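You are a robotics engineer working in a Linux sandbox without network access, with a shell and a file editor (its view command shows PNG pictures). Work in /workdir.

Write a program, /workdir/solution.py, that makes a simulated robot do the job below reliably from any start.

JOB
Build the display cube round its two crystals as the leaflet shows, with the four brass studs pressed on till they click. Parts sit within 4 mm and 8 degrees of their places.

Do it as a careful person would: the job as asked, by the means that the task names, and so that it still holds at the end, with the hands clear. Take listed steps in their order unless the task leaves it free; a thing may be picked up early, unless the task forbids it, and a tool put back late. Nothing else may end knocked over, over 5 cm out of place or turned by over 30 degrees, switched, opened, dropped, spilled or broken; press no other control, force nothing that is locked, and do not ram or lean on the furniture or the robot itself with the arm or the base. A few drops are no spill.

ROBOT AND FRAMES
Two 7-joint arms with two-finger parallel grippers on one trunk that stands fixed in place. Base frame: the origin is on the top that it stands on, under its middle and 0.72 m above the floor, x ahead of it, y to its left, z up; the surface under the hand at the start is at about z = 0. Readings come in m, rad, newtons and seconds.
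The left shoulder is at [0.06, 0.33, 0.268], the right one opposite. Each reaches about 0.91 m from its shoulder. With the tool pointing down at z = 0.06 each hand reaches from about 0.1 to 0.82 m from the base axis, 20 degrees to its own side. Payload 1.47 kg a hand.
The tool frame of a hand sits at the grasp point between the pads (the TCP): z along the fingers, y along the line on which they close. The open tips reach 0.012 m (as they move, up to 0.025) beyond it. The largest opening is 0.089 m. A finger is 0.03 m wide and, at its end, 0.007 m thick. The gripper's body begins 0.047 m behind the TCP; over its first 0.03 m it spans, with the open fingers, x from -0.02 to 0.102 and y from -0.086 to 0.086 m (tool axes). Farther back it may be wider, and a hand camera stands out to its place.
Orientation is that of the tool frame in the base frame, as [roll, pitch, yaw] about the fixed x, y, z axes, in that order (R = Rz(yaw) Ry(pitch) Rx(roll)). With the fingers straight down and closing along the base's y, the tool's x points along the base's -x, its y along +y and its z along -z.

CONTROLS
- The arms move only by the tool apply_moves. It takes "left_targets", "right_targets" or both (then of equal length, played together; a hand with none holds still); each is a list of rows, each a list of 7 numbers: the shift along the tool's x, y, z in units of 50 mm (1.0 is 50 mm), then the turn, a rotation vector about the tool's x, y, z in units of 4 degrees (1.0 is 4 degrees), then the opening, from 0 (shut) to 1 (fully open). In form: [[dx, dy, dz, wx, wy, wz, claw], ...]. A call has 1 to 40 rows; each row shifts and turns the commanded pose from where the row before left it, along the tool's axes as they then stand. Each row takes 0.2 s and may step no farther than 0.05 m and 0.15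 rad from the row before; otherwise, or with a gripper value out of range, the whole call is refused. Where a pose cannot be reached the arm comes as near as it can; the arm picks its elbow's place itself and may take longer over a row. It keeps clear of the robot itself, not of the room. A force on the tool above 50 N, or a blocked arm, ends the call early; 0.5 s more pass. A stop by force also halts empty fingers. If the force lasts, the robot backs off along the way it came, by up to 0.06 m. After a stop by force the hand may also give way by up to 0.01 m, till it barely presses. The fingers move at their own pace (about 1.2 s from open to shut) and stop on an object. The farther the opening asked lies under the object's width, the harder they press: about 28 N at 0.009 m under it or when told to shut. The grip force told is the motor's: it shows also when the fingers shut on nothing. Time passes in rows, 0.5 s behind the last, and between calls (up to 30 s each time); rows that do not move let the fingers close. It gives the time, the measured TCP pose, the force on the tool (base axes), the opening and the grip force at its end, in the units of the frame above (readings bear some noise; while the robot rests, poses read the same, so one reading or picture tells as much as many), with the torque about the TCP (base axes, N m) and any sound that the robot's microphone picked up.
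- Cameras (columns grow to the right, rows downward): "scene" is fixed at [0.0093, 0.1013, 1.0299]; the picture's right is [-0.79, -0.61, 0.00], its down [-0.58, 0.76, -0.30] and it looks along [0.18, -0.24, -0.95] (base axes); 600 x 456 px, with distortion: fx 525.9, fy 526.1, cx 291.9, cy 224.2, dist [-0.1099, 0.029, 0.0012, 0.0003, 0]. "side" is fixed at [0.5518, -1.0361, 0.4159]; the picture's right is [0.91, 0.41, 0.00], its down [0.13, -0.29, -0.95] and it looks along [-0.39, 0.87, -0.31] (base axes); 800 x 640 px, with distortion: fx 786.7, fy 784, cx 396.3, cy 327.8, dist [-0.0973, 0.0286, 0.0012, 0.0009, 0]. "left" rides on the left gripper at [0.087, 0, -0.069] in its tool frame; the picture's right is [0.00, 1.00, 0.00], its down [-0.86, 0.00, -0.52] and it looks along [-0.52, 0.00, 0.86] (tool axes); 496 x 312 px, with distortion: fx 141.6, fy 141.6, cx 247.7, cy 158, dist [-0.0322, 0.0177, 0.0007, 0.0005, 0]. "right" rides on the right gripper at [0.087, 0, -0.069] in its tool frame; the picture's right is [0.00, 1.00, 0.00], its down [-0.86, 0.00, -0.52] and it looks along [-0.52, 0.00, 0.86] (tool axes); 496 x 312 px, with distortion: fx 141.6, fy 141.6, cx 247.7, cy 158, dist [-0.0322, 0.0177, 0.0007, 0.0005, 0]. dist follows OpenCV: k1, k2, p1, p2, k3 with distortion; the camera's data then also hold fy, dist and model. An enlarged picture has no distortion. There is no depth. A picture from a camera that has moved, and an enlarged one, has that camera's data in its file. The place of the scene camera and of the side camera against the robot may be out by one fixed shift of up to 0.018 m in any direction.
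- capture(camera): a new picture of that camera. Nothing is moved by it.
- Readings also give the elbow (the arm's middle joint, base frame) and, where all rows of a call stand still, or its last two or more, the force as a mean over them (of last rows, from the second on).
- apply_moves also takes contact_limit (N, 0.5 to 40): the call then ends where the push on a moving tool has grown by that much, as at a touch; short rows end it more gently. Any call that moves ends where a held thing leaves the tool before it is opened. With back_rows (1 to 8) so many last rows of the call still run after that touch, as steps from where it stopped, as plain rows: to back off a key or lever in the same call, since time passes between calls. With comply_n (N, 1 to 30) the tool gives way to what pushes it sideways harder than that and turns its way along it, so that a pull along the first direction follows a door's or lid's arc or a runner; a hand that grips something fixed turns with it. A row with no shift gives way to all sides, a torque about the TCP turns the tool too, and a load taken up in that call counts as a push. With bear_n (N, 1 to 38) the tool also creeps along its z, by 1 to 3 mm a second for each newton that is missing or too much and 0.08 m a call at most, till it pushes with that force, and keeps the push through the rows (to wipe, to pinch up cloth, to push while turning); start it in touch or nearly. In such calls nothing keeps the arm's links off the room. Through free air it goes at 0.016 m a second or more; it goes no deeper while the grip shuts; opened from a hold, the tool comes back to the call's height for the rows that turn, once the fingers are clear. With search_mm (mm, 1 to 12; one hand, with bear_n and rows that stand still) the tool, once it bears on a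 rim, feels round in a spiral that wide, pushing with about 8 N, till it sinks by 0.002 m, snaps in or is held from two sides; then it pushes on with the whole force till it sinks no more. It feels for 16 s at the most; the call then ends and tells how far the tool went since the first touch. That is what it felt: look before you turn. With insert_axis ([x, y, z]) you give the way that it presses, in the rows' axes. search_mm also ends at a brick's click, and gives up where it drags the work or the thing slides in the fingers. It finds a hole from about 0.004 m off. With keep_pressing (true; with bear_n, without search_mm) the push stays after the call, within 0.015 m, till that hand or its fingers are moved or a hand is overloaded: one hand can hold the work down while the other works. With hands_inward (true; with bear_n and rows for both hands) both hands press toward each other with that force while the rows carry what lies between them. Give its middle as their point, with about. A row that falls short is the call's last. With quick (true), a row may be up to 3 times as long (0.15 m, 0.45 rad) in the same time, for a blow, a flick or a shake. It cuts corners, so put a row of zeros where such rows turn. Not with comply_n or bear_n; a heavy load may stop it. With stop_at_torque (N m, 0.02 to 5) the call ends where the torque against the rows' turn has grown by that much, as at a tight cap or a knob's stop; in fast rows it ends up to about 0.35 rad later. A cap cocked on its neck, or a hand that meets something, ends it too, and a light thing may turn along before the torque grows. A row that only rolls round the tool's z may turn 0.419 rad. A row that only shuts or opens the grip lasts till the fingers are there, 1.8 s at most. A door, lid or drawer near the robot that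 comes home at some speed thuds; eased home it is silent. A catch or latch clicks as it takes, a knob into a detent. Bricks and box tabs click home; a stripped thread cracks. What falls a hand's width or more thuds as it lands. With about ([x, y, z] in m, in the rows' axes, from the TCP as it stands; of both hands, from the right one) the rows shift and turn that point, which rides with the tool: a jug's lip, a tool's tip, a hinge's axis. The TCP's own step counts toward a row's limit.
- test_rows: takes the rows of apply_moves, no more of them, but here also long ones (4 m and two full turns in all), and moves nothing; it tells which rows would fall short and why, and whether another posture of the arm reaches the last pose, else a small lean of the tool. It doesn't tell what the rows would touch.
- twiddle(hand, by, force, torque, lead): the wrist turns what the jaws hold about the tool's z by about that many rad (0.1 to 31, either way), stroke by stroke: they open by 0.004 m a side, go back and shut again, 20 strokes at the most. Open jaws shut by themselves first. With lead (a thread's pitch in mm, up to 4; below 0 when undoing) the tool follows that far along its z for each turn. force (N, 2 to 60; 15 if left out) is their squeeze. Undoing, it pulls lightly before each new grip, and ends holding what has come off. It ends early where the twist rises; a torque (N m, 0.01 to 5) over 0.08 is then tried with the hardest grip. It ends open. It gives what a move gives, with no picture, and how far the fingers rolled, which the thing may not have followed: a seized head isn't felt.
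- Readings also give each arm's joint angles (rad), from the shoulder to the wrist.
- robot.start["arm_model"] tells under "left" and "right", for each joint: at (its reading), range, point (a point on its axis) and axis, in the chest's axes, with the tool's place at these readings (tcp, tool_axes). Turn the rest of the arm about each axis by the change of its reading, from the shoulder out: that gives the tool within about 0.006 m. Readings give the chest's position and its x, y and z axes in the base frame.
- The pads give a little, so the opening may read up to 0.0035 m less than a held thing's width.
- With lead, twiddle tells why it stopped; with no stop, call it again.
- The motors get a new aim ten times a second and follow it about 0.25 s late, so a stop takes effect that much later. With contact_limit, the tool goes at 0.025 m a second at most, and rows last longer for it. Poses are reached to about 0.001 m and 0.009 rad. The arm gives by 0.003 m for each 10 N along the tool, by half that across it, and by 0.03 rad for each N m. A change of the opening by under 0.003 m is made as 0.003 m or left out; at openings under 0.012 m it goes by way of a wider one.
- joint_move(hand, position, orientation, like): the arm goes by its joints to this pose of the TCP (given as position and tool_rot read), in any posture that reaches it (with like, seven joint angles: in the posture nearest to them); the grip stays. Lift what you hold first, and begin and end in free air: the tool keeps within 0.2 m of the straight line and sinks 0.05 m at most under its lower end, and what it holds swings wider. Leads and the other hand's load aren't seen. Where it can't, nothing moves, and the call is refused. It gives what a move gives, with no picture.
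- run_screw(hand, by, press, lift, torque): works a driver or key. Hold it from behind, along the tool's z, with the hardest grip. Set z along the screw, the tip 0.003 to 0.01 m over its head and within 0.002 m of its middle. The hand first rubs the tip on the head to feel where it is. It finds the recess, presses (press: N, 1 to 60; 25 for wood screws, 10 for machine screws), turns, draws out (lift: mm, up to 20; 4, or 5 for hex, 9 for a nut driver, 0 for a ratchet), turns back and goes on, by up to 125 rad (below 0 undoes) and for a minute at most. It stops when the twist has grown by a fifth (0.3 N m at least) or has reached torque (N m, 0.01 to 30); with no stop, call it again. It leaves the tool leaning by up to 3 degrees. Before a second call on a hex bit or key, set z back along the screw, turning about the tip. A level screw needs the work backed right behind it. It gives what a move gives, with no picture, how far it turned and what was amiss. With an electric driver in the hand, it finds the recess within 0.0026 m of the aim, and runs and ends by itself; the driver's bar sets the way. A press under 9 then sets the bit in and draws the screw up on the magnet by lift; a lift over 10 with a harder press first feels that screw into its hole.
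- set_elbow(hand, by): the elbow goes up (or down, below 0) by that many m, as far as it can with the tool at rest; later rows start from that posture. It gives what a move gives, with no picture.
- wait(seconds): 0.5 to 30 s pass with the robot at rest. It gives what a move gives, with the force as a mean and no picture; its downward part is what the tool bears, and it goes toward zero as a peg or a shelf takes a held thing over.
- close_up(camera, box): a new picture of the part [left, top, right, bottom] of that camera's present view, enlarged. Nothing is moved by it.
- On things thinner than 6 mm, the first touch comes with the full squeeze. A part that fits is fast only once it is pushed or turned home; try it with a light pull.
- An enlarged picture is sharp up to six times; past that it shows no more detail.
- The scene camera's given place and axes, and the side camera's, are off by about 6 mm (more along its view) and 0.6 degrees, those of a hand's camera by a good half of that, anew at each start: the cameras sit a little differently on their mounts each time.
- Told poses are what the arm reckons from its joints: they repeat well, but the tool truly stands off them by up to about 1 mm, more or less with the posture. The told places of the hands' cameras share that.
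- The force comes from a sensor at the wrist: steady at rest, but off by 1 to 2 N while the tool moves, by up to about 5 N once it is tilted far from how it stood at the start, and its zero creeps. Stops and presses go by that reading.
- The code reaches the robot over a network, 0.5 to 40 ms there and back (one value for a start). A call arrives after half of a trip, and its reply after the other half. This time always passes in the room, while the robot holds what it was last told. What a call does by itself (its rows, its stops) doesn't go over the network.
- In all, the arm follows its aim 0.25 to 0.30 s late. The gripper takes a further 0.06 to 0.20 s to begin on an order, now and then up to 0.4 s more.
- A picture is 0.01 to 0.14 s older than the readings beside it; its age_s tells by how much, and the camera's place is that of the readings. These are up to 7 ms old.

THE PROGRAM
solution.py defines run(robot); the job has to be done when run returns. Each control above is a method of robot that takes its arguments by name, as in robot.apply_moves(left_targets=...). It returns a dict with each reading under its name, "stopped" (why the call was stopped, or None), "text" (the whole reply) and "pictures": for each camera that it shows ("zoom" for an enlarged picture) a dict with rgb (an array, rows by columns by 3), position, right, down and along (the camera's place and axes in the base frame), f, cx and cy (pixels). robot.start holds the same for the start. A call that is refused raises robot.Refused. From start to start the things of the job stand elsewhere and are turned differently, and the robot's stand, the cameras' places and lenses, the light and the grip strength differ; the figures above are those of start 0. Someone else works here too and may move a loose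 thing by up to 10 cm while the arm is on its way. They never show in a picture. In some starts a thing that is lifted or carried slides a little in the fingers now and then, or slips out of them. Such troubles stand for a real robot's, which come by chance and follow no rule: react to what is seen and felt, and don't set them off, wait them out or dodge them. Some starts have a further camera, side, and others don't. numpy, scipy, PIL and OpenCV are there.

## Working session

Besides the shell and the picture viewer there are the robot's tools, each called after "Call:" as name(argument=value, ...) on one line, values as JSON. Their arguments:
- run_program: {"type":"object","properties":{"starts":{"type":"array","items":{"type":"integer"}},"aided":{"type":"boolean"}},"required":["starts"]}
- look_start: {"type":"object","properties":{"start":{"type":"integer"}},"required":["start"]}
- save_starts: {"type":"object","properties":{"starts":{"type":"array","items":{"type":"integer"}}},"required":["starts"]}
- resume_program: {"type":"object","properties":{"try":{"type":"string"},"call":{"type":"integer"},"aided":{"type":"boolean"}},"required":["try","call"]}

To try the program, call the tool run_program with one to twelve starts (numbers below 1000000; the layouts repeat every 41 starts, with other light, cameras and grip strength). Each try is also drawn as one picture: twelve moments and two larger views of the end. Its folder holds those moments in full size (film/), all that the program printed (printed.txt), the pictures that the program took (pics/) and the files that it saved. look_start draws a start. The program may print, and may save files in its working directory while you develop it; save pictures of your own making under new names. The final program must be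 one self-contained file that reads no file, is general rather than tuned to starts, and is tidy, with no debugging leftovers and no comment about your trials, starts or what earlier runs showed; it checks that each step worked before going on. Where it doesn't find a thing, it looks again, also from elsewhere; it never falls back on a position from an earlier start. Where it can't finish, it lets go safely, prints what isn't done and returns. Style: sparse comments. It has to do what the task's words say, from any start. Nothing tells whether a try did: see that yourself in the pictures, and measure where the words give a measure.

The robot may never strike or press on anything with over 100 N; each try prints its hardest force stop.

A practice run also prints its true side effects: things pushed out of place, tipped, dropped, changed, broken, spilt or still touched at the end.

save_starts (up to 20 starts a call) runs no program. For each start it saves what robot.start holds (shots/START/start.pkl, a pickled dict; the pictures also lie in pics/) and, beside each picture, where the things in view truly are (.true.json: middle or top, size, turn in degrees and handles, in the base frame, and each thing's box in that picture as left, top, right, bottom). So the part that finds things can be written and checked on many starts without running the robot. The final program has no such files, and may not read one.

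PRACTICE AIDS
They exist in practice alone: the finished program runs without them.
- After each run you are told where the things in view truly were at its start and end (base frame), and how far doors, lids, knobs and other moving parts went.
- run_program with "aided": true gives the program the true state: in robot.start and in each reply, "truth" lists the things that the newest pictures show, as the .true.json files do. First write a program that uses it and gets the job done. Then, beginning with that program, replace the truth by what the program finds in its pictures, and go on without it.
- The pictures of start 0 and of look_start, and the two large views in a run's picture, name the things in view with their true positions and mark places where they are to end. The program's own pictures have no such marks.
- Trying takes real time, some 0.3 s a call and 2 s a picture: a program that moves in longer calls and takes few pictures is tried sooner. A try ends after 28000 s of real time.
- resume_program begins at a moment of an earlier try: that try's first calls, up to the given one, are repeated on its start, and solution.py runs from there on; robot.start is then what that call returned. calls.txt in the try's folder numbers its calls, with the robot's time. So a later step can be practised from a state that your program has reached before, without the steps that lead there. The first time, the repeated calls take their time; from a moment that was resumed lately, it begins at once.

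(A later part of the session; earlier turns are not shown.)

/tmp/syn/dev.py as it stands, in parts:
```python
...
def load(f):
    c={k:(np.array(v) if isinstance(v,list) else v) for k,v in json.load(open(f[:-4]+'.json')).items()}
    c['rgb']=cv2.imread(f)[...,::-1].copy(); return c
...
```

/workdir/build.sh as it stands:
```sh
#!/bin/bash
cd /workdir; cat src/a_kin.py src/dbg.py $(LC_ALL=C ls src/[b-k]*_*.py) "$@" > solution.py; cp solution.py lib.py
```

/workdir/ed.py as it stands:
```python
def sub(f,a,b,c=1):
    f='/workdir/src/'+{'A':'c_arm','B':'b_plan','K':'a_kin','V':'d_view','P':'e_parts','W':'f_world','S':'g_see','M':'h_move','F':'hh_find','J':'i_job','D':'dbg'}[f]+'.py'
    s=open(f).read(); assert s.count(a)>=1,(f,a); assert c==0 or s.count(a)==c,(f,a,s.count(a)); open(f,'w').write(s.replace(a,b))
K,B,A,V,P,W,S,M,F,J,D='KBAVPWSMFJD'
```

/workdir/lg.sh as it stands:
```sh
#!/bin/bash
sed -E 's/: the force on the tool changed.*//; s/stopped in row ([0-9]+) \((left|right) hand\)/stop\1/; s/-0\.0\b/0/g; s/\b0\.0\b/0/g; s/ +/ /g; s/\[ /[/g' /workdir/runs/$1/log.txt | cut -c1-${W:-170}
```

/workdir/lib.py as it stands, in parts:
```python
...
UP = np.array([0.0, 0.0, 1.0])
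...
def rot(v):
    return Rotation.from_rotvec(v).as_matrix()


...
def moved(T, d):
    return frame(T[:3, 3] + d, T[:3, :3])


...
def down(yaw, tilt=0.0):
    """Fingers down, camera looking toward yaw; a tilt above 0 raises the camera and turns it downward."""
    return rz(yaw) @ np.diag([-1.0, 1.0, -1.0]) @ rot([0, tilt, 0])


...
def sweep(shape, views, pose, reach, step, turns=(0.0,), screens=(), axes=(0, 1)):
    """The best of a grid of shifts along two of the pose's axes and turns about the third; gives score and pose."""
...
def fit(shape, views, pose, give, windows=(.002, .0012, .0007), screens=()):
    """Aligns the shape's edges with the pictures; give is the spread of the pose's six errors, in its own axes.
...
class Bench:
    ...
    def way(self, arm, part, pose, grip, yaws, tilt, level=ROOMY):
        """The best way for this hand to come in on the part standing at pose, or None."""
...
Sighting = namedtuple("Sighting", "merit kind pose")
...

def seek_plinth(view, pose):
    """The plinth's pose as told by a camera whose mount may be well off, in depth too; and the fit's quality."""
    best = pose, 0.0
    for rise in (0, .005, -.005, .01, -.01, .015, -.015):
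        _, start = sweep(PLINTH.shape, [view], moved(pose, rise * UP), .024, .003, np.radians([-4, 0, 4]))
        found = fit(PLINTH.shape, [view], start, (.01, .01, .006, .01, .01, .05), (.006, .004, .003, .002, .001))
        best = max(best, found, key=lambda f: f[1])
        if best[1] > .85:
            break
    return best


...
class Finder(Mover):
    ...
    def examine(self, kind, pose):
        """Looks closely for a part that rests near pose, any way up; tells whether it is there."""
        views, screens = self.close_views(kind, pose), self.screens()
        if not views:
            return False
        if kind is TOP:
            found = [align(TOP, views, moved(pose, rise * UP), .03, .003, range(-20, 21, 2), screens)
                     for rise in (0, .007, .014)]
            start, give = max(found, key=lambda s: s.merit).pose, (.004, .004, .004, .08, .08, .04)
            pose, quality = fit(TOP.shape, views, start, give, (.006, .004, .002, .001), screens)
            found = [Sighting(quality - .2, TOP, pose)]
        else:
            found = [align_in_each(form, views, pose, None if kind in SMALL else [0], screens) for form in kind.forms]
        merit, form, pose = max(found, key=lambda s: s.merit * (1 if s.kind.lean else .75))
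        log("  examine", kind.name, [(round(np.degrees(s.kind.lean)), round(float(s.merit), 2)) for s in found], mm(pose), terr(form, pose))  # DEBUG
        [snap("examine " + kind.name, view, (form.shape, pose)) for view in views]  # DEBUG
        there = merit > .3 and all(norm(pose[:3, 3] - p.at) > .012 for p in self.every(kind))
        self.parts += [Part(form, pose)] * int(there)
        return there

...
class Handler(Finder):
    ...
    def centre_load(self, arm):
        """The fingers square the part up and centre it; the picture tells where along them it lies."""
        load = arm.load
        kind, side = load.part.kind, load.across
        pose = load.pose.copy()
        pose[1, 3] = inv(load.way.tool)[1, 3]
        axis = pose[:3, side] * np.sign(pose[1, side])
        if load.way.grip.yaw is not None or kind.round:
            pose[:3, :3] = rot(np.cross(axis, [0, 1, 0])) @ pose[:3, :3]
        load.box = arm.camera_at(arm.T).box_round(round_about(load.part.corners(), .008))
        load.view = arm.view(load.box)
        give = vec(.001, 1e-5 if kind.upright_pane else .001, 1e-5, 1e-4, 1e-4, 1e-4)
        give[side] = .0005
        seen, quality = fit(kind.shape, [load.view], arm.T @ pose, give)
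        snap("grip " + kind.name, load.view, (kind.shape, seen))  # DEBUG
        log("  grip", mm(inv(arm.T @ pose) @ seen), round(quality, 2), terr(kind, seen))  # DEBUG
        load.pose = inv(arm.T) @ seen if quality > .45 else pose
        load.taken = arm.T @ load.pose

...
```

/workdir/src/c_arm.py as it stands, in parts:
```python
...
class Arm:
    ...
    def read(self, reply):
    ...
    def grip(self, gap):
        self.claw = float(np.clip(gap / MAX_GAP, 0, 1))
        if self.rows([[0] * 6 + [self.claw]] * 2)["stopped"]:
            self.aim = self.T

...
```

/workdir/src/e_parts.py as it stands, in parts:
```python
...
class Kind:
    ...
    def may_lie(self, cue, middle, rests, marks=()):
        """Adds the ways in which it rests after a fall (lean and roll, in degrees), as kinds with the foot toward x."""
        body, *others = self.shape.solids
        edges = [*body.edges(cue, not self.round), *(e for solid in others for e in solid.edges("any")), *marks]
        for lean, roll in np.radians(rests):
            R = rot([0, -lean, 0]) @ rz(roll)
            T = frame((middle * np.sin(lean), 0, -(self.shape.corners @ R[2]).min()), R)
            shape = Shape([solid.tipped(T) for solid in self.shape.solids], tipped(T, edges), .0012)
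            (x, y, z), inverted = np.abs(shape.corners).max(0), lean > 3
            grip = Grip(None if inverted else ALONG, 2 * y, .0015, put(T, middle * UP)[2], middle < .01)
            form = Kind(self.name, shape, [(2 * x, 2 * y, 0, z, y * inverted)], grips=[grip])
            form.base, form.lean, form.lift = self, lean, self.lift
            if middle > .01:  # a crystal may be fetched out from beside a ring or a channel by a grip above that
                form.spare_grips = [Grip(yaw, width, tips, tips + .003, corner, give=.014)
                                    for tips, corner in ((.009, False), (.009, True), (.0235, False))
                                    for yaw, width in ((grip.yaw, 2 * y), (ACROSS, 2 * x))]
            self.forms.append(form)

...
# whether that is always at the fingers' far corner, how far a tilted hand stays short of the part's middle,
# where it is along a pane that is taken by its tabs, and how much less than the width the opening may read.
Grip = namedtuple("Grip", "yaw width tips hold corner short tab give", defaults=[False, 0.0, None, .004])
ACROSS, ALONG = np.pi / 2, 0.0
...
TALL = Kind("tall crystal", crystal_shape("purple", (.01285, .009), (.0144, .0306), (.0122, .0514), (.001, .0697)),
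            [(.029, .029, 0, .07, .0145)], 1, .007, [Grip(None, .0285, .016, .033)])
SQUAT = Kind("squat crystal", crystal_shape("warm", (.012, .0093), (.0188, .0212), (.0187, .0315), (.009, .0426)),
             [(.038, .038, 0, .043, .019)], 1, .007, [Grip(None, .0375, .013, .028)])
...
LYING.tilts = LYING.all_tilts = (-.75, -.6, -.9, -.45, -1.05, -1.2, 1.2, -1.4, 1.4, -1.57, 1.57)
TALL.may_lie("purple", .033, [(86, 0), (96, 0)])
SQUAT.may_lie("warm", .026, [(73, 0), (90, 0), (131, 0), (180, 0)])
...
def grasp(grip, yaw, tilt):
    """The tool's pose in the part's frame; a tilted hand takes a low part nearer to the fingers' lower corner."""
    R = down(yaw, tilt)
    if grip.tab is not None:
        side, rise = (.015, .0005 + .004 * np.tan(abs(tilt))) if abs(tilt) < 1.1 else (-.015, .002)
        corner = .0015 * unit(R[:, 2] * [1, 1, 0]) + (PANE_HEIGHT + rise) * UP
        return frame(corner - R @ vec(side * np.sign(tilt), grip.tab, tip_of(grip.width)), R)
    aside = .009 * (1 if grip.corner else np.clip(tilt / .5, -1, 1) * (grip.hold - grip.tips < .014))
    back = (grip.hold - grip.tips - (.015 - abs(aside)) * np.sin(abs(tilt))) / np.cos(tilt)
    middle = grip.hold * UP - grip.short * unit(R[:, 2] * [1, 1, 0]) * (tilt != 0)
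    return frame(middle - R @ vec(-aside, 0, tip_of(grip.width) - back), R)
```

```bash
cd /workdir && for s in 5 14 9; do echo == $s; W=150 ./lg.sh 049_start$s | grep -E "INJECT|DROPPED|TROUBLE|TRUTH|examine|shove|MISSED|felt|^pick|  gap" | sed -E 's/ \[\([0-9]+, .*\)\]//; s/\(array\(.*//' | awk '{if ($0!=p) print; p=$0}' | head -70; done
```

```text
== 5
pick tall crystal 0 right 0.2 0.0285 0.016 False 0.016 [] 116.5
INJECT late [0.43 0.45 -0.74]
 DROPPED tall crystal [318.1 242.2 140.4 | -179.8 -11.6 89.9] None
 TRUTH tall crystal [((0.317, 0.246, 0.059), 0)]
 examine tall crystal [317.7 245.3 18.0 | 0 0 -90.0] TRUE[-0.7 -0.7 6. ] t0
pick tall crystal 0 right 0 0.0285 0.016 False 0.016 [] 170.7
 TRUTH tall crystal [((0.317, 0.246, 0.059), 0)]
 examine tall crystal [317.6 245.3 18.0 | 0 0 -90.0] TRUE[-0.7 -0.6 6. ] t0
pick tall crystal 0 right 0 0.0285 0.016 False 0.016 [] 189.7
pick tall crystal 0 right 0 0.0285 0.016 False 0.016 [] 197.2
 TRUTH tall crystal [((0.321, 0.207, 0.033), 100)]
 examine tall crystal [311.4 218.8 18.0 | 0 0 -50.0] TRUE[15.2 -0.2 0.5] t100
 examine tall crystal [319.5 208.6 18.0 | 0 0 127.9] TRUE[-2.2 -0.2 0. ] t100
pick tall crystal 96 right -0.2 0.0288 0.009 False 0.016 relay [None] 263.1
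 TRUTH tall crystal [((0.235, -0.127, 0.015), 87)]
 examine tall crystal [235.1 -126.4 0 | 0 0 59.8] TRUE[-0.6 -0.2 0.5] t87
pick tall crystal 86 left -0.16999999999999998 0.0288 0.0015 False 0.016 relay [np.float64(1.08)] 313.1
 TRUTH tall crystal [((0.233, -0.129, 0.035), 0)]
 examine tall crystal [224.8 -134.3 0 | 0 0 34.7] OLD[12.6 0.2 -1. ] t87
 examine tall crystal [232.2 -129.6 0 | 0 0 0] TRUE[0.8 0.6 -0. ] t0
pick tall crystal 0 right -0.2 0.0285 0.016 False 0.016 [] 395.1
pick squat crystal 0 right 0 0.0375 0.013 False 0.016 [] 444.3
INJECT late [0.33 0.48 0.41]
 DROPPED squat crystal [319.2 171.6 151.6 | 180.0 -0.1 89.8] None
 TRUTH squat crystal [((0.339, 0.171, 0.036), 74)]
 examine squat crystal [309.7 174.9 18.0 | 0 0 90.7] TRUE[-4.3 -29.2 -4.1] t74
 examine squat crystal [342.8 167.8 18.0 | 0 0 151.3] TRUE[4.9 -1. -1.5] t74
pick squat crystal 73 left 0 0.0376 0.0235 False 0.016 relay [None] 503.9
 TRUTH squat crystal [((0.232, -0.105, 0.018), 75)]
 examine squat crystal [233.8 -109.8 0 | 0 0 119.2] TRUE[5.1 -0.8 -1.5] t75
pick squat crystal 73 left -0.42 0.0376 0.0015 False 0.016 relay [np.float64(0.8540903539558606)] 555.8
 TRUTH squat crystal [((0.232, -0.105, 0.022), 0)]
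 examine squat crystal [230.9 -105.6 0 | 0 0 0] TRUE[1.1 0.6 0.5] t0
pick squat crystal 0 left 0.2 0.0375 0.013 False 0.016 [] 597.4
 examine tall crystal [301.8 242.1 18.0 | 0 0 -90.1] TRUE[-0.9 1.2 0. ] t0
 examine squat crystal [302.3 180.4 19.1 | -0.2 -0.1 179.7] TRUE[-0.6 -0.7 -0.6] t0
== 14
pick tall crystal 0 right 0 0.0285 0.016 False 0.016 [] 76.1
INJECT late [-0.25 -0.43 0.07]
 DROPPED tall crystal [279.5 115.9 150.2 | 180.0 -0.3 -89.7] None
 TRUTH tall crystal [((0.025, 0.072, 0.015), 87)]
 examine tall crystal [258.9 125.4 18.0 | 0 0 -45.2] OLD[24.4 1.3 106. ] t0
 examine tall crystal [24.2 72.5 0 | 0 0 106.8] TRUE[-0.7 -0.6 0.5] t87
shove tall crystal left [24.2 72.5 0 | 0 0 106.8] [-39.3 77.6 29.6 | 180.0 -45.8 -40.0] [70.1 77.6 29.6 | 180.0 -45.8 -40.0]
TROUBLE the left arm finds no way
shove tall crystal left [24.2 72.5 0 | 0 0 106.8] [-39.1 100.4 28.1 | 180.0 -54.4 -30.0] [15.7 77.6 28.1 | 180.0 -54.4 -30.0]
TROUBLE the left arm finds no way
shove tall crystal left [24.2 72.5 0 | 0 0 106.8] [-42.3 102.2 26.0 | 180.0 -63.0 -30.0] [12.6 79.4 26.0 | 180.0 -63.0 -30.0]
 shoved [9.1 80.7 26.2 | -179.5 -63.0 -30.6] [-0.4 -0.2 0.4] None
 TRUTH tall crystal [((0.05, 0.072, 0.014), 87)]
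TROUBLE the left arm finds no way
 examine tall crystal [49.9 72.8 0 | 0 0 113.3] TRUE[-0.8 0.2 -0.5] t87
pick tall crystal 86 right -0.65 0.0734 0.009 False 0.016 relay [None] 272.1
 TRUTH tall crystal [((0.331, -0.126, 0.014), 87)]
 examine tall crystal [330.6 -126.0 0 | 0 0 117.8] TRUE[-0.2 -0.4 -0.5] t87
pick tall crystal 86 left -0.42 0.0288 0.0015 False 0.016 relay [np.float64(1.08)] 329.7
 TRUTH tall crystal [((0.389, -0.167, 0.035), 0)]
 examine tall crystal [388.8 -167.1 0 | 0 0 0] TRUE[0.2 0.1 -0. ] t0
pick tall crystal 0 right 0 0.0285 0.016 False 0.016 [] 386.4
pick squat crystal 0 right 0 0.0375 0.013 False 0.016 [] 436.4
INJECT late [-0.15 0.15 0.32]
 DROPPED squat crystal [288.6 42.2 149.1 | 179.9 -0.1 90.3] None
 TRUTH squat crystal [((0.169, 0.071, 0.018), 74)]
 examine squat crystal [284.5 51.2 18.0 | 0 0 -100.3] OLD[5.1 -4.7 50.9] t1
 examine squat crystal [173.5 70.3 0 | 0 0 -178.8] TRUE[4.5 -0.8 -1.5] t74
pick squat crystal 73 right 0 0.0376 0.0235 False 0.016 relay [None] 485.6
 DROPPED squat crystal [276.8 -20.7 110.2 | -179.8 0.4 163.8] stopped (right hand): the held thing left the tool; the commanded pose is now the measur
 TRUTH squat crystal [((0.427, -0.236, 0.018), 74), ((0.432, -0.237, 0.018), 74), ((0.435, -0.239, 0.018), 74)]
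 examine squat crystal [294.2 -24.9 0 | 0 0 90.3] OLD[72. 14.8 71.5] t1
 examine squat crystal [473.6 -276.8 0 | 0 0 -162.8] TRUE[4.4 -1.2 -1.5] t75
pick squat crystal 73 right 0 0.0376 0.009 False 0.016 relay [None] 576.8
 TRUTH squat crystal [((0.329, -0.129, 0.018), 75)]
 examine squat crystal [331.1 -125.1 0 | 0 0 -121.0] TRUE[4.5 0.2 -1.5] t75
pick squat crystal 73 left -0.42 0.0376 0.0015 False 0.016 relay [np.float64(0.8540903539558606)] 634.3
 TRUTH squat crystal [((0.329, -0.125, 0.022), 0)]
 examine squat crystal [329.1 -125.6 0 | 0 0 0] TRUE[-0.1 0.6 0.5] t0
pick squat crystal 0 left 0 0.0375 0.013 False 0.016 [] 687.2
 examine tall crystal [277.4 108.6 18.0 | 0 0 -89.4] TRUE[-0.4 -0.4 0. ] t0
 examine squat crystal [277.4 46.0 17.8 | -0.3 -0.2 1.4] TRUE[0.7 0.9 0.7] t0
== 9
pick tall crystal 0 left 0 0.0285 0.016 False 0.016 [] 63.1
INJECT late [-0.19 -0.72 0.09]
 DROPPED tall crystal [230.0 56.0 150.4 | 179.9 0.1 -95.2] None
 TRUTH tall crystal [((0.25, 0.011, 0.033), 100)]
 examine tall crystal [245.3 22.2 18.0 | 0 0 -69.2] TRUE[12.1 0.4 0.5] t100
 examine tall crystal [249.7 11.6 18.0 | 0 0 112.2] TRUE[-0.6 -0. 0. ] t100
pick tall crystal 96 right -0.5 0.0288 0.009 False 0.016 relay [None] 123.2
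 TRUTH tall crystal [((0.25, 0.011, 0.033), 100)]
 examine tall crystal [249.9 11.6 18.0 | 0 0 111.8] TRUE[-0.6 0.1 0. ] t100
pick tall crystal 96 right 0.5 0.0288 0.009 False 0.016 relay [None] 158.7
 TRUTH tall crystal [((0.447, -0.315, 0.014), 87)]
 examine tall crystal [448.0 -314.3 0 | 0 0 61.2] TRUE[-1.1 0.5 -0.5] t87
pick tall crystal 86 right -0.42 0.0288 0.0015 False 0.016 relay [np.float64(1.08)] 202.6
 TRUTH tall crystal [((0.452, -0.304, 0.035), 0)]
 examine tall crystal [452.2 -304.7 0 | 0 0 0] TRUE[-0.2 0.7 0. ] t0
pick tall crystal 0 right 0 0.0285 0.016 False 0.016 [] 249.5
pick squat crystal 0 right 0 0.0375 0.013 False 0.016 [] 285.1
INJECT late [-0.66 0.44 0.54]
 DROPPED squat crystal [241.4 -14.5 153.4 | 179.9 0 84.7] None
 TRUTH squat crystal [((0.242, -0.012, 0.046), 0)]
 examine squat crystal [241.4 -13.2 18.0 | 0 0 -95.3] TRUE[-1.3 0.5 6.5] t0
 examine squat crystal [242.6 -12.6 18.0 | 0 0 -35.3] TRUE[-0.8 0.2 6.5] t0
 examine squat crystal [241.8 -12.5 18.0 | 0 0 0] TRUE[0.2 0.5 6.5] t0
pick squat crystal 0 right 0 0.0375 0.013 False 0.016 [] 365.1
 TRUTH squat crystal [((0.242, -0.012, 0.046), 0)]
 examine squat crystal [241.4 -13.2 18.0 | 0 0 -95.3] TRUE[-1.2 0.5 6.5] t0
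 examine squat crystal [240.8 -12.6 18.0 | 0 0 0] TRUE[1.2 0.6 6.5] t0
 examine squat crystal [241.9 -12.5 18.0 | 0 0 93.0] TRUE[0.5 -0.1 6.5] t0
 examine squat crystal [242.7 -11.7 18.0 | 0 0 0] TRUE[-0.7 -0.3 6.5] t0
 examine squat crystal [241.8 -12.1 18.0 | 0 0 122.0] TRUE[0. -0.2 6.5] t0
 examine squat crystal [242.6 -11.8 18.0 | 0 0 0] TRUE[-0.6 -0.2 6.5] t0
pick squat crystal 0 right 0 0.0375 0.013 False 0.016 [] 602.9
 TRUTH squat crystal [((0.242, -0.012, 0.046), 0)]
 examine squat crystal [241.3 -13.0 18.0 | 0 0 -95.3] TRUE[-1.1 0.6 6.5] t0
 examine squat crystal [240.9 -13.2 18.0 | 0 0 0] TRUE[1.1 1.2 6.5] t0
 examine squat crystal [243.7 -13.0 18.0 | 0 0 107.2] TRUE[1.5 1.4 6.5] t0
 examine squat crystal [242.6 -11.9 18.0 | 0 0 0] TRUE[-0.6 -0.1 6.5] t0
pick squat crystal 0 right 0 0.0375 0.013 False 0.016 [] 745.8
 TRUTH squat crystal [((0.242, -0.012, 0.046), 0)]
 examine squat crystal [241.2 -13.1 18.0 | 0 0 -95.3] TRUE[-1.2 0.7 6.5] t0
 examine squat crystal [242.3 -12.0 18.0 | 0 0 0] TRUE[-0.3 -0. 6.5] t0
pick squat crystal 0 right 0 0.0375 0.013 False 0.016 [] 790.8
 examine tall crystal [232.6 47.8 18.0 | 0 0 -95.4] TRUE[-0.1 -0.7 0. ] t0
 examine squat crystal [226.9 -13.5 18.5 | 0 0 175.0] TRUE[0. -1.5 -0. ] t0
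```

```bash
cd /workdir && W=150 ./lg.sh 049_start2 | grep -E "^pick| gap|sight|lifted" | head -32; W=150 ./lg.sh 049_start9 | grep -E "^pick| gap|sight|lifted| grip " | head -12;  sed -n 1,141p src/g_see.py
```

```text
pick tall crystal 0 right 0 0.0285 0.016 False 0.016 [] 65.3
 sight tall crystal [445.7 29.7 0 | 0 0 0] off [1.7 -1.6 0 | 0 0 0] 0.45 0.71 TRUE[-1.7 -0.7 0. ] t0
 gap 0.0284 [0. 0.5 0.6] [0 0.1 -0.6 | -0.1 -0.1 0] None
 lifted 0.0284 [-0.2 0.3 -0.6] None
pick tall crystal 86 right 0 0.0288 0.0235 False 0.016 relay [None] 122.6
 sight tall crystal [337.4 -66.4 18.0 | 0 0 -126.1] off [0.4 -0.2 0 | 0 0 0.6] 0.62 0.71 TRUE[-0.1 -0.6 0.5] t87
 gap 0 [-0.3 -0.1 6.9] [1.4 0.7 -3.5 | -0.1 0.2 0.1] None
pick tall crystal 86 right 0 0.0734 0.0235 False 0.016 relay [None] 153.1
 sight tall crystal [340.5 -68.7 18.0 | 0 0 -127.9] off [0 -0.3 0 | 0 0 -0.8] 0.58 0.85 TRUE[0.6 -0.2 -0.5] t87
 gap 0.0387 [-7.2 -6.6 17.4] [0.7 0.2 -7.2 | -0.6 0.2 -0.1] None
pick tall crystal 86 right 0 0.0288 0.0235 False 0.016 relay [None] 186.1
 sight tall crystal [343.3 -53.9 18.0 | 0 0 -119.3] off [1.3 -0.7 0 | 0 0 0.8] 0.64 0.63 TRUE[-1.2 0.2 -0.5] t87
 gap 0 [-0.7 0.2 5.7] [1.5 -0.1 -2.9 | -0.2 0 0] None
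pick tall crystal 86 right 0 0.0288 0.0235 False 0.016 relay [None] 222.7
 sight tall crystal [350.0 -52.3 18.0 | 0 0 -100.9] off [-3.4 0.1 0 | 0 0 2.1] 0.41 0.36 TRUE[4. -1.3 0.5] t87
pick tall crystal 86 right 0 0.0288 0.0235 False 0.016 relay [None] 240.5
 sight tall crystal [348.3 -56.6 18.0 | 0 0 -104.3] off [1.1 -0.2 0 | 0 0 -1.2] 0.55 0.69 TRUE[-0.5 -0.5 0.5] t87
 gap 0 [0.6 -0.5 5.9] [1.3 1.0 -3.0 | -0.1 0.1 0] None
pick tall crystal 86 right 0 0.0734 0.0235 False 0.016 relay [None] 274.6
 sight tall crystal [342.9 -54.1 18.0 | 0 0 -105.5] off [0.6 -0.1 0 | 0 0 0.7] 0.5 0.65 TRUE[0.2 -0.9 0.5] t87
 gap 0.0532 [-6.2 -13.4 15. ] [0.1 4.8 -3.9 | -0.7 -0.3 0.3] None
pick tall crystal 86 right 0 0.0734 0.0235 False 0.016 relay [None] 302.4
 sight tall crystal [346.9 -54.3 18.0 | 0 0 -112.6] off [0.2 0.3 0 | 0 0 0.4] 0.5 0.7 TRUE[-0.3 -0. -0.5] t87
 gap 0.0532 [-8.4 -12.9 16.4] [0.1 -4.6 -3.9 | 0.8 0.2 0.3] None
pick tall crystal 86 right 0.2 0.0288 0.0235 False 0.016 relay [None] 334.7
 sight tall crystal [345.6 -53.2 18.0 | 0 0 -113.8] off [1.3 -0.6 0 | 0 0 -0.4] 0.6 0.68 TRUE[-0.3 0.3 0.5] t87
 gap 0 [-1.4 -0.4 6.1] [0.8 0.4 -1.8 | -0.2 0.2 0] None
pick tall crystal 86 right 0 0.0734 0.0235 False 0.016 relay [None] 367.2
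 sight tall crystal [351.5 -55.0 18.0 | 0 0 -96.6] off [0.1 0.2 0 | 0 0 -0.1] 0.52 0.66 TRUE[0. -0.5 0.5] t87
 gap 0.0532 [-4.2 -14.4 14.2] [-0.4 -5.0 -3.8 | 0.7 0.4 0.2] None
pick tall crystal 96 right 0.2 0.0288 0.0235 False 0.016 relay [None] 411.1
 sight tall crystal [351.2 -52.7 18.0 | 0 0 -97.2] off [0.3 0 0 | 0 0 -0.1] 0.61 0.64 TRUE[-0.7 -0.3 -2. ] t96
pick tall crystal 0 left 0 0.0285 0.016 False 0.016 [] 63.1
 sight tall crystal [306.6 -180.0 0 | 0 0 0] off [-1.2 0 0 | 0 0 0] 0.6 0.76 TRUE[1.4 -0. 0. ] t0
 gap 0.0276 [0.2 0. 0.3] [-0.2 -0.1 -0.1 | 0.1 0 0.2] None
 grip [0 0.7 0 | 0 0 0] 0.6 TRUE[0.2 -0.9 -0. ] t0
 lifted 0.0276 [0. 0. -0.8] None
pick tall crystal 96 right -0.5 0.0288 0.009 False 0.016 relay [None] 123.2
 sight tall crystal [250.7 10.1 18.0 | 0 0 111.9] off [-1.8 -0.3 0 | 0 0 -0.3] 0.32 0.41 TRUE[1.1 0.3 0. ] t100
pick tall crystal 96 right 0.5 0.0288 0.009 False 0.016 relay [None] 158.7
 sight tall crystal [250.4 11.7 18.0 | 0 0 111.3] off [-0.1 -0.5 0 | 0 0 -0.5] 0.68 0.73 TRUE[-0.5 0.7 0. ] t100
 gap 0.0284 [-0.4 -0.4 -0.3] [-0.5 -0.4 -0.1 | 0 0.1 0] None
 grip [-0.3 0 0 | 0 0 0] 0.67 TRUE[-0.6 0.2 0. ] t100
 lifted 0.0284 [0. -0.3 -1.2] None


# ---------------------------------------------------------------- finding things in pictures

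CELL = .005
GRID = np.stack(np.meshgrid(np.arange(-.25, 1.0, CELL), np.arange(-1.0, 1.0, CELL), [0.0]), -1)[:, :, 0]
SURFACE = {PLINTH: FLOOR, RACK: RACK_FLOOR, TOP: GLASS}
TABLE = vec(.06, -.15, 4.7)
TINTS = {  # red, blue and brightness against the table's, and their spreads
    PLINTH: ((-.1, .17, -.6), (.07, .08, .45)), RACK: ((.16, -.22, .3), (.07, .11, .45)),
    TOP: ((-.17, .11, .3), (.06, .07, .45)), SHEET: ((-.075, .11, .28), (.04, .05, .3))}


def hidden(eye, points, balls):
    """Which points lie behind any of the balls, seen from eye."""
    rays, centres = (points - eye).astype(np.float32), (balls[:, :3] - eye).astype(np.float32)
    along = unit(rays) @ centres.T
    aside = (centres ** 2).sum(1) - along ** 2
    return ((along > 0) & (along < norm(rays)[:, None] + balls[:, 3]) & (aside < balls[:, 3] ** 2)).any(1)


def in_sight(view, points, balls):
    eye = view.T[:3, 3]
    seen = ~hidden(eye, points, balls)
    for solid, T in gripper_screens(view):
        seen &= ~solid.hides(put(inv(T), points), put(inv(T), eye))
    return seen


def silhouette(view, solids, pose, margin=0.0):
    mask = np.zeros(view.rgb.shape[:2], np.uint8)
    for solid in solids:
        points = round_about(put(pose, solid.rings.reshape(-1, 3)), margin)
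        if (put(inv(view.T), points)[:, 2] > .01).all():
            cv2.fillConvexPoly(mask, cv2.convexHull(view.pixels(points).round().astype(np.int32)), 1)
    return mask > 0


class Look:
    """A picture, where the robot leaves it open, and its colours against the table's."""

    def __init__(self, view, balls, table=None):
        self.view = view
        uv = np.stack(np.meshgrid(*[np.arange(1.5, n, 4) for n in view.size]), -1)
        self.ground = view.on_level(uv, 0.0).reshape(*uv.shape[:2], 3)
        seen = in_sight(view, self.ground.reshape(-1, 3), balls).reshape(uv.shape[:2])
        view.open = self.fine(cv2.erode(seen.astype(np.float32), np.ones((3, 3)))) > .5
        tone = np.dstack([*view.chroma(), np.log(cv2.GaussianBlur(view.layer("bright"), (0, 0), .7) + 14)])
        if table is None:
            samples = self.coarse(tone)[seen & (norm((self.ground[..., :2] - [.22, 0]) / [.24, .6]) < 1)]
            table = np.median(np.vstack([samples, TABLE]), 0)
            for width in (.07, .05, .04):
                alike = samples[norm(samples[:, :2] - table[:2]) < width]
                table = np.median(alike, 0) if len(alike) > 20 else table
        self.table, self.tone = table, (tone - table).astype(np.float32)

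    def fine(self, image):
        return cv2.resize(image.astype(np.float32), self.view.rgb.shape[1::-1])

    def coarse(self, image):
        return cv2.resize(image.astype(np.float32), self.ground.shape[1::-1], interpolation=cv2.INTER_AREA)

    def likeness(self, centre, spread):
        return np.exp(-.25 * (((self.tone - centre) / spread) ** 2).sum(-1) ** 1.5).astype(np.float32)

    def from_above(self, image, z):
        uv = self.view.pixels(GRID + z * UP).astype(np.float32)
        return cv2.remap(image * self.view.open, uv[..., 0], uv[..., 1], cv2.INTER_LINEAR)

    def blobs(self, bare, z=0.0):
        """Patches of a bare surface at height z that differ in colour from what is round them: kind, pixels, middle."""
        tone, share, table = self.coarse(self.tone), self.coarse(bare), np.median(self.tone[bare], 0) if z else 0
        for spread in (3, 1.5, 1):
            weight = share * np.exp(-norm((tone - table) / vec(.04, .05, .25) / spread) ** 2 / 2) + 1e-6
            total = cv2.GaussianBlur(weight, (0, 0), 5)[..., None]
            table = cv2.GaussianBlur(tone * weight[..., None], (0, 0), 5) / total
        red, blue, bright = np.moveaxis(cv2.GaussianBlur(self.tone - self.fine(table), (0, 0), 1), -1, 0)
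        cool = (blue - red > .11 - np.maximum(bright - .2, 0) / 3) & (np.abs(blue + red - .1) < .16)
        tints = {TALL: (blue > .3) & (red > .08), STUD: red - blue > .22, CLIP: cool & (bright > -.35)}
        for kind, tint in tints.items():
            tint = cv2.morphologyEx((tint & bare).astype(np.uint8), cv2.MORPH_CLOSE, np.ones((3, 3)))
            _, labels, stats, middles = cv2.connectedComponentsWithStats(tint)
            depths = put(inv(self.view.T), self.view.on_level(middles, z + .012))[:, 2]
            areas = stats[:, cv2.CC_STAT_AREA] * (depths / self.view.f[0]) ** 2
            for k in np.flatnonzero((areas[1:] > 6e-5) & (areas[1:] < 3e-3)) + 1:
                yield SQUAT if kind is STUD and areas[k] > 6.5e-4 else kind, labels == k, middles[k]


def patches(kind):
    """Level oblongs (z, size x, size y, middle y, weight) that show the kind's colour, or the table round it."""
    if kind is SHEET:
        found = [(0, .42, .04, -.12, -1.5)]
        for z in (.02, .06, .11, .18):
            y = put(LEAFLET, [0, z / LEAFLET[2, 1], 0])[1]
            found += [(z, .42, .025, y, 2), (z, .5, .025, y, -1)]
        return found
    x, y, *_ = kind.body[0]
    return [(SURFACE[kind], *patch) for patch in ((x, y, 0, 2), (x + .05, y + .05, 0, -1))]


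def scan(kind, looks, allowed, count=4):
    """The poses on the table at which the pictures show most of the kind's colour and least round it."""
    shapes = patches(kind)
    evidence = [look.likeness(*TINTS[kind]) - look.likeness(0, (.045, .055, .5)) for look in looks]
    maps = {}
    for z in {s[0] for s in shapes}:
        seen = sum(look.from_above(np.ones_like(e), z) for look, e in zip(looks, evidence))
        maps[z] = sum(look.from_above(e, z) for look, e in zip(looks, evidence)) / np.maximum(seen, 1)
    reach = int((kind.radius + .05) / CELL)
    cells = np.stack(np.meshgrid(*[np.arange(-reach, reach + 1) * CELL] * 2), -1)
    yaws = np.radians(np.arange(-165, -14, 5) if kind is SHEET else np.arange(0, 180, 5))
    scores = []
    for yaw in yaws:
        local = cells @ rz(yaw)[:2, :2]
        kernels = {z: sum(w * (np.abs(local - [0, y]) < vec(sx, sy) / 2).all(-1)
                          for level, sx, sy, y, w in shapes if level == z).astype(np.float32) for z in maps}
        scores.append(sum(cv2.filter2D(maps[z], -1, k, borderType=cv2.BORDER_CONSTANT) for z, k in kernels.items())
                      / sum(np.abs(k).sum() for k in kernels.values()))
    best, turn = np.where(allowed, np.max(scores, 0), -1), np.argmax(scores, 0)
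    found = []
    for _ in range(count):
        k = np.unravel_index(best.argmax(), best.shape)
        found.append((best[k], flat(*GRID[k][:2], yaws[turn[k]])))
        best[norm(GRID - GRID[k]) < .05] = -1
    return found


Sighting = namedtuple("Sighting", "merit kind pose")


def align(kind, views, pose, reach, step, turns=None, screens=()):
    """Seeks a part near pose by its edges; turns are in degrees, and all round if left out."""
    if turns is None:
        turns = [0] if kind.round else np.arange(0, 360, min(80 * step / kind.radius, 15))
    score, pose = sweep(kind.shape, views, pose, reach, step, np.radians(turns), screens)
    give = (2 * step, 2 * step, 1e-5, 1e-5, 1e-5, 1e-5 if kind.round else .06)
    windows = (.001 + 1.2 * step, .0008 + .7 * step, .001 + .5 * step)
    pose, quality = fit(kind.shape, views, pose, give, windows, screens)
    return Sighting(score * quality, kind, pose)
```

```bash
cd /workdir && sed -n 60,277p src/d_view.py; ls runs/049_start2[08]/s*examine*.jpg runs/049_start2/s*examine*.jpg | head -30
```

```text
    def layer(self, cue):
        if cue == "any":
            return self.rgb.astype(np.float32) * .7
        if cue == "bright":
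            return self.rgb.astype(np.float32).mean(2, keepdims=True)
        red, blue = self.chroma()
        a, b = {"teal": (-90, 0), "green": (-90, -54), "purple": (45, 45), "warm": (70, -70)}[cue]
        return (a * red + b * blue)[..., None]

    def slopes(self, cue, blur):
        """Smoothed gradients, scaled so that a step edge reads about its height."""
        if (cue, blur) not in self.cache:
            layer = cv2.GaussianBlur(self.layer(cue), (0, 0), blur)
            gain = 2.5 * np.hypot(blur, 1) / 8
            self.cache[cue, blur] = [np.atleast_3d(cv2.Sobel(layer, -1, dx, 1 - dx, scale=gain)) for dx in (1, 0)]
        return self.cache[cue, blur]

    def edge_strength(self, cue, blur, uv, normal):
        """The step in the cue, across and along lines with these normals; uv is lines x samples x 2."""
        u, v = uv[..., 0].astype(np.float32), uv[..., 1].astype(np.float32)
        gx, gy = (cv2.remap(g, u, v, cv2.INTER_LINEAR).reshape(*u.shape, -1) for g in self.slopes(cue, blur))
        nx, ny = normal.astype(np.float32).T[:, :, None, None]
        across, along = gx * nx + gy * ny, gx * ny - gy * nx
        across = np.sqrt((across * across).sum(-1)) if cue == "any" else np.maximum(-across[..., 0], 0)
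        return across, np.sqrt((along * along).sum(-1))


# ---------------------------------------------------------------- shapes

def oblong(sx, sy, z, x=0.0, y=0.0):
    return vec([-sx, -sy, 0], [sx, -sy, 0], [sx, sy, 0], [-sx, sy, 0]) / 2 + [x, y, z]


def circle(r, z, x=0.0, y=0.0, n=32):
    a = np.arange(n) * 2 * np.pi / n
    return np.c_[x + r * np.cos(a), y + r * np.sin(a), np.full(n, z)]


def unit(v):
    return v / np.maximum(norm(v), 1e-12)[..., None]


class Solid:
    """A convex body through a stack of level rings."""

    def __init__(self, *rings):
        r = self.rings = np.array(rings)
        side = unit(np.cross(np.roll(r, -1, 1)[:-1] - r[:-1], r[1:] - r[:-1]))
        cap = np.tile(UP, (1, r.shape[1], 1))
        self.faces = np.concatenate([-cap, side, cap])
        self.normals = np.vstack([side.reshape(-1, 3), -UP, UP])
        self.offsets = (r.reshape(-1, 3) @ self.normals.T).max(0)

    def tipped(self, T):
        new = copy(self)
        new.rings, new.normals = put(T, self.rings), self.normals @ T[:3, :3].T
        new.offsets = self.offsets + new.normals @ T[:3, 3]
        return new

    def hides(self, points, eye):
        start, end = points @ self.normals.T - self.offsets + 2e-4, eye @ self.normals.T - self.offsets + 2e-4
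        t = start / np.where(np.abs(start - end) < 1e-12, 1e-12, start - end)
        enter, leave = np.where(start > end, t, 0).max(1), np.where(start < end, t, 1).min(1)
        return np.maximum(enter, 0) < np.minimum(leave, 1)

    def depths(self, eye, rays):
        """How far along each ray the body, a little grown, begins; 9 for a miss."""
        rate = rays @ self.normals.T
        t = (self.offsets + .0008 - eye @ self.normals.T) / np.where(np.abs(rate) < 1e-9, 1e-9, rate)
        enter, leave = np.where(rate < 0, t, 0).max(1), np.where(rate > 0, t, 9).min(1)
        return np.where(enter < leave, enter, 9)

    def edges(self, cue, creases=False, lowest=0):
        """Rows of: start, end, the two faces' normals, which way is out, shown as outline only, cue."""
        r, f, n = self.rings, self.faces, self.rings.shape[1]
        rows = [(r[i, k], r[i, (k + 1) % n], f[i, k], f[i + 1, k], f[i, k] + f[i + 1, k], not creases, cue)
                for i in range(lowest, len(r)) for k in range(n)]
        return rows + [(r[i, k], r[i + 1, k], f[i + 1, k], f[i + 1, k - 1], f[i + 1, k] + f[i + 1, k - 1],
                        n > 4 or not creases, cue) for i in range(len(r) - 1) for k in range(n)]


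def brick(sx, sy, z0, z1, x=0.0, y=0.0):
    return Solid(oblong(sx, sy, z0, x, y), oblong(sx, sy, z1, x, y))


def turned(*profile, x=0.0, y=0.0):
    return Solid(*[circle(r, z, x, y) for r, z in profile])


def loop(ring, cue, sign=1):
    """The edge of a patch that faces up and has more (or less) of the cue than what lies round it."""
    return [(a, b, UP, UP, sign * np.cross(b - a, UP), False, cue) for a, b in zip(ring, np.roll(ring, -1, 0))]


def tipped(T, edges):
    return [(put(T, a), put(T, b), *(T[:3, :3] @ v for v in ways), outline, cue) for a, b, *ways, outline, cue in edges]


class Shape:
    def __init__(self, solids, edges, spacing, clear=(), least=1):
        self.solids, self.bodies = solids, [*solids, *clear]
        rows = [(a + (b - a) * (k + .5) / n, unit(b - a), *rest) for a, b, *rest in edges
                for n in [max(int(norm(b - a) / spacing), least)] for k in range(n)]
        self.points, self.along, self.face_a, self.face_b, self.out, self.outline, self.cue = map(np.array, zip(*rows))
        self.corners = np.vstack([s.rings.reshape(-1, 3) for s in self.bodies])
        self.bulk = brick(*np.ptp(self.corners, axis=0)[:2], 0, self.corners[:, 2].max()) if solids else clear[0]

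    def shown(self, view, pose, screens=()):
        """The edge points in sight: their indices, pixels and outward normals in the picture."""
        eye = put(inv(pose), view.T[:3, 3])
        sight = eye - self.points
        a, b = (self.face_a * sight).sum(1) > 0, (self.face_b * sight).sum(1) > 0
        k = np.flatnonzero(np.where(self.outline, a ^ b, a | b))
        world = put(pose, self.points[k])
        uv = view.pixels(world)
        keep = view.inside(uv)
        for solid in self.solids:
            keep &= ~solid.hides(self.points[k], eye)
        for solid, T in [*screens, *gripper_screens(view)]:
            keep &= ~solid.hides(put(inv(T), world), put(inv(T), view.T[:3, 3]))
        along = view.pixels(world + 1e-4 * self.along[k] @ pose[:3, :3].T) - uv
        normal = unit(along[:, ::-1] * [1, -1])
        out = view.pixels(world + 1e-4 * unit(self.out[k]) @ pose[:3, :3].T) - uv
        normal *= np.where((normal * out).sum(1) < 0, -1, 1)[:, None]
        keep &= norm(along) > .25e-4 * view.f[0] / norm(sight[k])
        return k[keep], uv[keep], normal[keep]


def gripper_screens(view):
    if view.tool is None:
        return []
    if "gripper" not in view.cache:
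        tip, half = tip_of(view.gap), view.gap / 2
        solids = [brick(.072, .108, -.16, -.05)]
        for s in (-1, 1):
            solids += [brick(.031, .0075, tip - .055, tip + .001, y=s * (half + .004)),
                       brick(.034, .032, -.06, tip - .046, y=s * (half + .019)),
                       brick(.024, .019, tip - .06, tip - .007, y=s * (half + .0095))]
        view.cache["gripper"] = [(s, view.tool) for s in solids]
    return view.cache["gripper"]


def sweep(shape, views, pose, reach, step, turns=(0.0,), screens=(), axes=(0, 1)):
    """The best of a grid of shifts along two of the pose's axes and turns about the third; gives score and pose."""
    grids = [np.arange(-round(r / step), round(r / step) + 1) * step for r in np.broadcast_to(reach, 2)]
    shifts = np.stack(np.meshgrid(*grids), -1).reshape(-1, 2) @ pose[:3, list(axes)].T
    trials = [pose @ frame(R=rot(turn * np.eye(3)[3 - sum(axes)])) for turn in turns]
    scores, counts = np.zeros((2, len(trials), len(shifts)))
    for trial, score, count in zip(trials, scores, counts):
        for view in views:
            k, _, normal = shape.shown(view, trial, screens)
            stride = 1 + len(k) // 130
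            k, normal = k[::stride], normal[::stride]
            blur = float(np.clip(round(.55 * step * view.f[0] / norm(pose[:3, 3] - view.T[:3, 3])), 1, 8))
            for cue in set(shape.cue[k]):
                m = shape.cue[k] == cue
                uv = view.pixels(put(trial, shape.points[k[m]])[:, None] + shifts)
                across, along = view.edge_strength(cue, blur, uv, normal[m])
                seen = stride * view.inside(uv)
                score += (seen * across ** 2 / (across ** 2 + 6 * along ** 2 + 18 ** 2)).sum(0)
                count += seen.sum(0)
    scores /= np.maximum(counts, max(.8 * counts.max(), 12))
    turn, shift = np.unravel_index(scores.argmax(), scores.shape)
    return scores.max(), moved(trials[turn], shifts[shift] * (scores.max() > 0))


def match(shape, view, pose, window, screens=()):
    """Picture edges within window (m) of the shape's: points, pixels, normals, and how many were sought."""
    k, uv, normal = shape.shown(view, pose, screens)
    if not len(k):
        return np.zeros((0, 3)), uv, normal, 0
    span = max(window * view.f[0] / norm(put(pose, shape.points[k].mean(0)) - view.T[:3, 3]), 2.0)
    offsets = np.linspace(-span, span, 2 * int(span * 1.5) + 3)
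    found, good = np.zeros(len(k)), np.zeros(len(k), bool)
    for cue in set(shape.cue[k]):
        m = shape.cue[k] == cue
        across, along = view.edge_strength(cue, 1.0, uv[m, None] + offsets[:, None] * normal[m, None], normal[m])
        a, b, c = across[:, :-2], across[:, 1:-1], across[:, 2:]
        peak = (b >= a) & (b > c) & (b > 7) & (b > 1.6 * along[:, 1:-1])
        worth = np.where(peak, np.sqrt(b) * np.exp(-(offsets[1:-1] / span) ** 2), 0)
        row, j = np.arange(len(b)), worth.argmax(1)
        a, b, c = a[row, j], b[row, j], c[row, j]
        found[m] = offsets[j + 1] + (offsets[1] - offsets[0]) * .5 * (c - a) / np.maximum(2 * b - a - c, 1e-6)
        good[m] = worth.max(1) > 0
    return shape.points[k][good], (uv + found[:, None] * normal)[good], normal[good], len(k)


def misfit(view, pose, matches, T=None):
    points, uv, normal, _ = matches
    return ((view.pixels(put(pose, points), T) - uv) * normal).sum(1)


def fit(shape, views, pose, give, windows=(.002, .0012, .0007), screens=()):
    """Aligns the shape's edges with the pictures; give is the spread of the pose's six errors, in its own axes.

    Gives the pose and the share of the edge points that found an edge."""
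    give, x = vec(*give), np.zeros(6)
    for window in windows:
        found = [(v, match(shape, v, pose @ nudge(x * give), window, screens), v.T) for v in views]
        found = [f for f in found if len(f[1][0]) >= 4]
        if not found:
            return pose, 0.0

        def errors(x):
            return np.concatenate([misfit(v, pose @ nudge(x * give), m, T) for v, m, T in found])

        scale = np.concatenate([np.full(len(m[0]), max(.3 * window * v.f[0] / norm(pose[:3, 3] - T[:3, 3]), .7))
                                for v, m, T in found])
        e = errors(x)
        J = np.stack([(errors(x + 1e-3 * d) - e) / 1e-3 for d in np.eye(6)], 1)
        dx = np.zeros(6)
        for _ in range(8):
            w = min(.5, 40 / len(e)) / (1 + ((e + J @ dx) / scale) ** 2) ** 2
            dx = -np.linalg.solve(J.T @ (w[:, None] * J) + np.eye(6), J.T @ (w * e) + x)
        x = x + dx
    hits = (np.abs(e + J @ dx) < 2 * scale).sum()
    return pose @ nudge(x * give), hits / max(sum(m[3] for _, m, _ in found), 20)
runs/049_start2/s020_examine_tall_crystal.jpg
runs/049_start2/s021_examine_tall_crystal.jpg
runs/049_start2/s022_examine_tall_crystal.jpg
runs/049_start2/s023_examine_tall_crystal.jpg
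runs/049_start2/s025_examine_tall_crystal.jpg
runs/049_start2/s026_examine_tall_crystal.jpg
runs/049_start2/s028_examine_tall_crystal.jpg
runs/049_start2/s029_examine_tall_crystal.jpg
runs/049_start2/s031_examine_tall_crystal.jpg
runs/049_start2/s032_examine_tall_crystal.jpg
runs/049_start2/s034_examine_tall_crystal.jpg
runs/049_start2/s035_examine_tall_crystal.jpg
runs/049_start2/s037_examine_tall_crystal.jpg
runs/049_start2/s038_examine_tall_crystal.jpg
runs/049_start2/s040_examine_tall_crystal.jpg
runs/049_start2/s041_examine_tall_crystal.jpg
runs/049_start2/s043_examine_tall_crystal.jpg
runs/049_start2/s044_examine_tall_crystal.jpg
runs/049_start2/s046_examine_tall_crystal.jpg
runs/049_start2/s047_examine_tall_crystal.jpg
runs/049_start2/s049_examine_tall_crystal.jpg
runs/049_start2/s050_examine_tall_crystal.jpg
runs/049_start2/s051_examine_tall_crystal.jpg
runs/049_start2/s052_examine_tall_crystal.jpg
runs/049_start2/s054_examine_tall_crystal.jpg
runs/049_start2/s055_examine_tall_crystal.jpg
runs/049_start2/s057_examine_tall_crystal.jpg
runs/049_start2/s058_examine_tall_crystal.jpg
runs/049_start2/s060_examine_tall_crystal.jpg
runs/049_start2/s061_examine_tall_crystal.jpg
```

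```bash
cd /workdir && cat > /tmp/e.py <<'EOF'
from ed import *
sub(P,'''            if middle > .01:  # a crystal may be fetched out from beside a ring or a channel by a grip above that
                form.spare_grips = [Grip(yaw, width, tips, tips + .003, corner, give=.014)
                                    for tips, corner in ((.009, False), (.009, True), (.0235, False))
                                    for yaw, width in ((grip.yaw, 2 * y), (ACROSS, 2 * x))]
''','''            if middle > .01:  # a crystal can be fetched from beside a ring or a channel, with the fingers above that
                low = grip._replace(tips=.009, give=.014)
                rough = [low, low._replace(tips=grip.hold + .003, roll=.35)]
                rough += [low._replace(yaw=ACROSS, width=2 * x)] * int(abs(lean - np.pi / 2) < .2)
                rough += [low._replace(tips=.0235)] * int(grip.hold > .016)
                form.spare_grips = [g._replace(corner=corner) for corner in (False, True) for g in rough]
''')
sub(P,'''# where it is along a pane that is taken by its tabs, and how much less than the width the opening may read.
Grip = namedtuple("Grip", "yaw width tips hold corner short tab give", defaults=[False, 0.0, None, .004])''',
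'''# where it is along a pane taken by its tabs, how much under the width the opening may read, and the hand's roll.
Grip = namedtuple("Grip", "yaw width tips hold corner short tab give roll", defaults=[False, 0.0, None, .004, 0.0])''')
sub(P,'''    R = down(yaw, tilt)
    if grip.tab''','''    R = down(yaw, tilt) @ rot([grip.roll, 0, 0])
    if grip.tab''')
sub(P,'''TALL.may_lie("purple", .033, [(86, 0), (96, 0)])''','''TALL.may_lie("purple", .033, [(55, 0), (70, 0), (86, 0), (96, 0), (112, 0)])''')
sub(J,'''        if load.way.grip.yaw is not None or kind.round:''','''        if (load.way.grip.yaw is not None or kind.round) and not load.way.grip.roll:''')
sub(S,'''def seek_plinth(view, pose):''','''def align_freely(seen, views, screens):
    """Improves a sighting of a part that may not rest on level ground, but on an edge or against one."""
    give, found = (.004, .004, .004, .15, .15, 1e-5 if seen.kind.round else .1), []
    for rise in (0, .007):
        _, pose = sweep(seen.kind.shape, views, moved(seen.pose, rise * UP), .006, .002, screens=screens)
        pose, quality = fit(seen.kind.shape, views, pose, give, (.005, .004, .003, .002, .0015), screens)
        merit = quality * sweep(seen.kind.shape, views, pose, 0, .001, screens=screens)[0]
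        found.append(Sighting(.85 * merit, seen.kind, pose))
    return max(seen, *found, key=lambda s: s.merit)


def seek_plinth(view, pose):''')
sub(F,'''        merit, form, pose = max(found, key=lambda s: s.merit * (1 if s.kind.lean else .75))''','''        if kind in (TALL, SQUAT):
            found = [align_freely(seen, views, screens) for seen in found]
        merit, form, pose = max(found, key=lambda s: s.merit * (1 if s.kind.lean else .75))''')
EOF
python3 /tmp/e.py && ./build.sh && grep -n "def sv" -A12 dev.py off.py; grep -h "examine" runs/049_start28/log.txt | head -3
```

```text
dev.py:32:def sv(run,n,arms={}):
dev.py-33-    import lib
dev.py-34-    d=pickle.load(open(glob.glob(f'/workdir/runs/{run:03d}*/s{n:03d}.pkl' if isinstance(run,int) else f'/workdir/runs/{run}/s{n:03d}.pkl')[0],'rb'))
dev.py-35-    v=lib.View.__new__(lib.View); v.__dict__.update(d); v.cache={}; v.arm=None; v.open=d.get('open',np.ones(v.rgb.shape[:2],bool))
dev.py-36-    if d['hand']:
dev.py-37-        v.arm=arms.get(d['hand']) or FA()
dev.py-38-        if d['hand'] not in arms: v.arm.mount=d['mount']
dev.py-39-    return v
  examine tall crystal [(0, 0.0), (86, 0.01), (96, 0.06)] [167.8 108.7 18.0 | 0.0 0.0 114.2] TRUE[  4.5 -29.7  10. ] t68
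  examine tall crystal [(0, 0.18), (86, 0.16), (96, 0.11)] [191.9 122.0 18.0 | -0.0 -0.0 -121.8] TRUE[-3.1 -0.6 10.5] t68
  examine tall crystal [(0, 0.06), (86, 0.17), (96, 0.09)] [189.5 125.0 18.0 | 0.0 0.0 -117.9] TRUE[-1.6  3.1 10.5] t68
```

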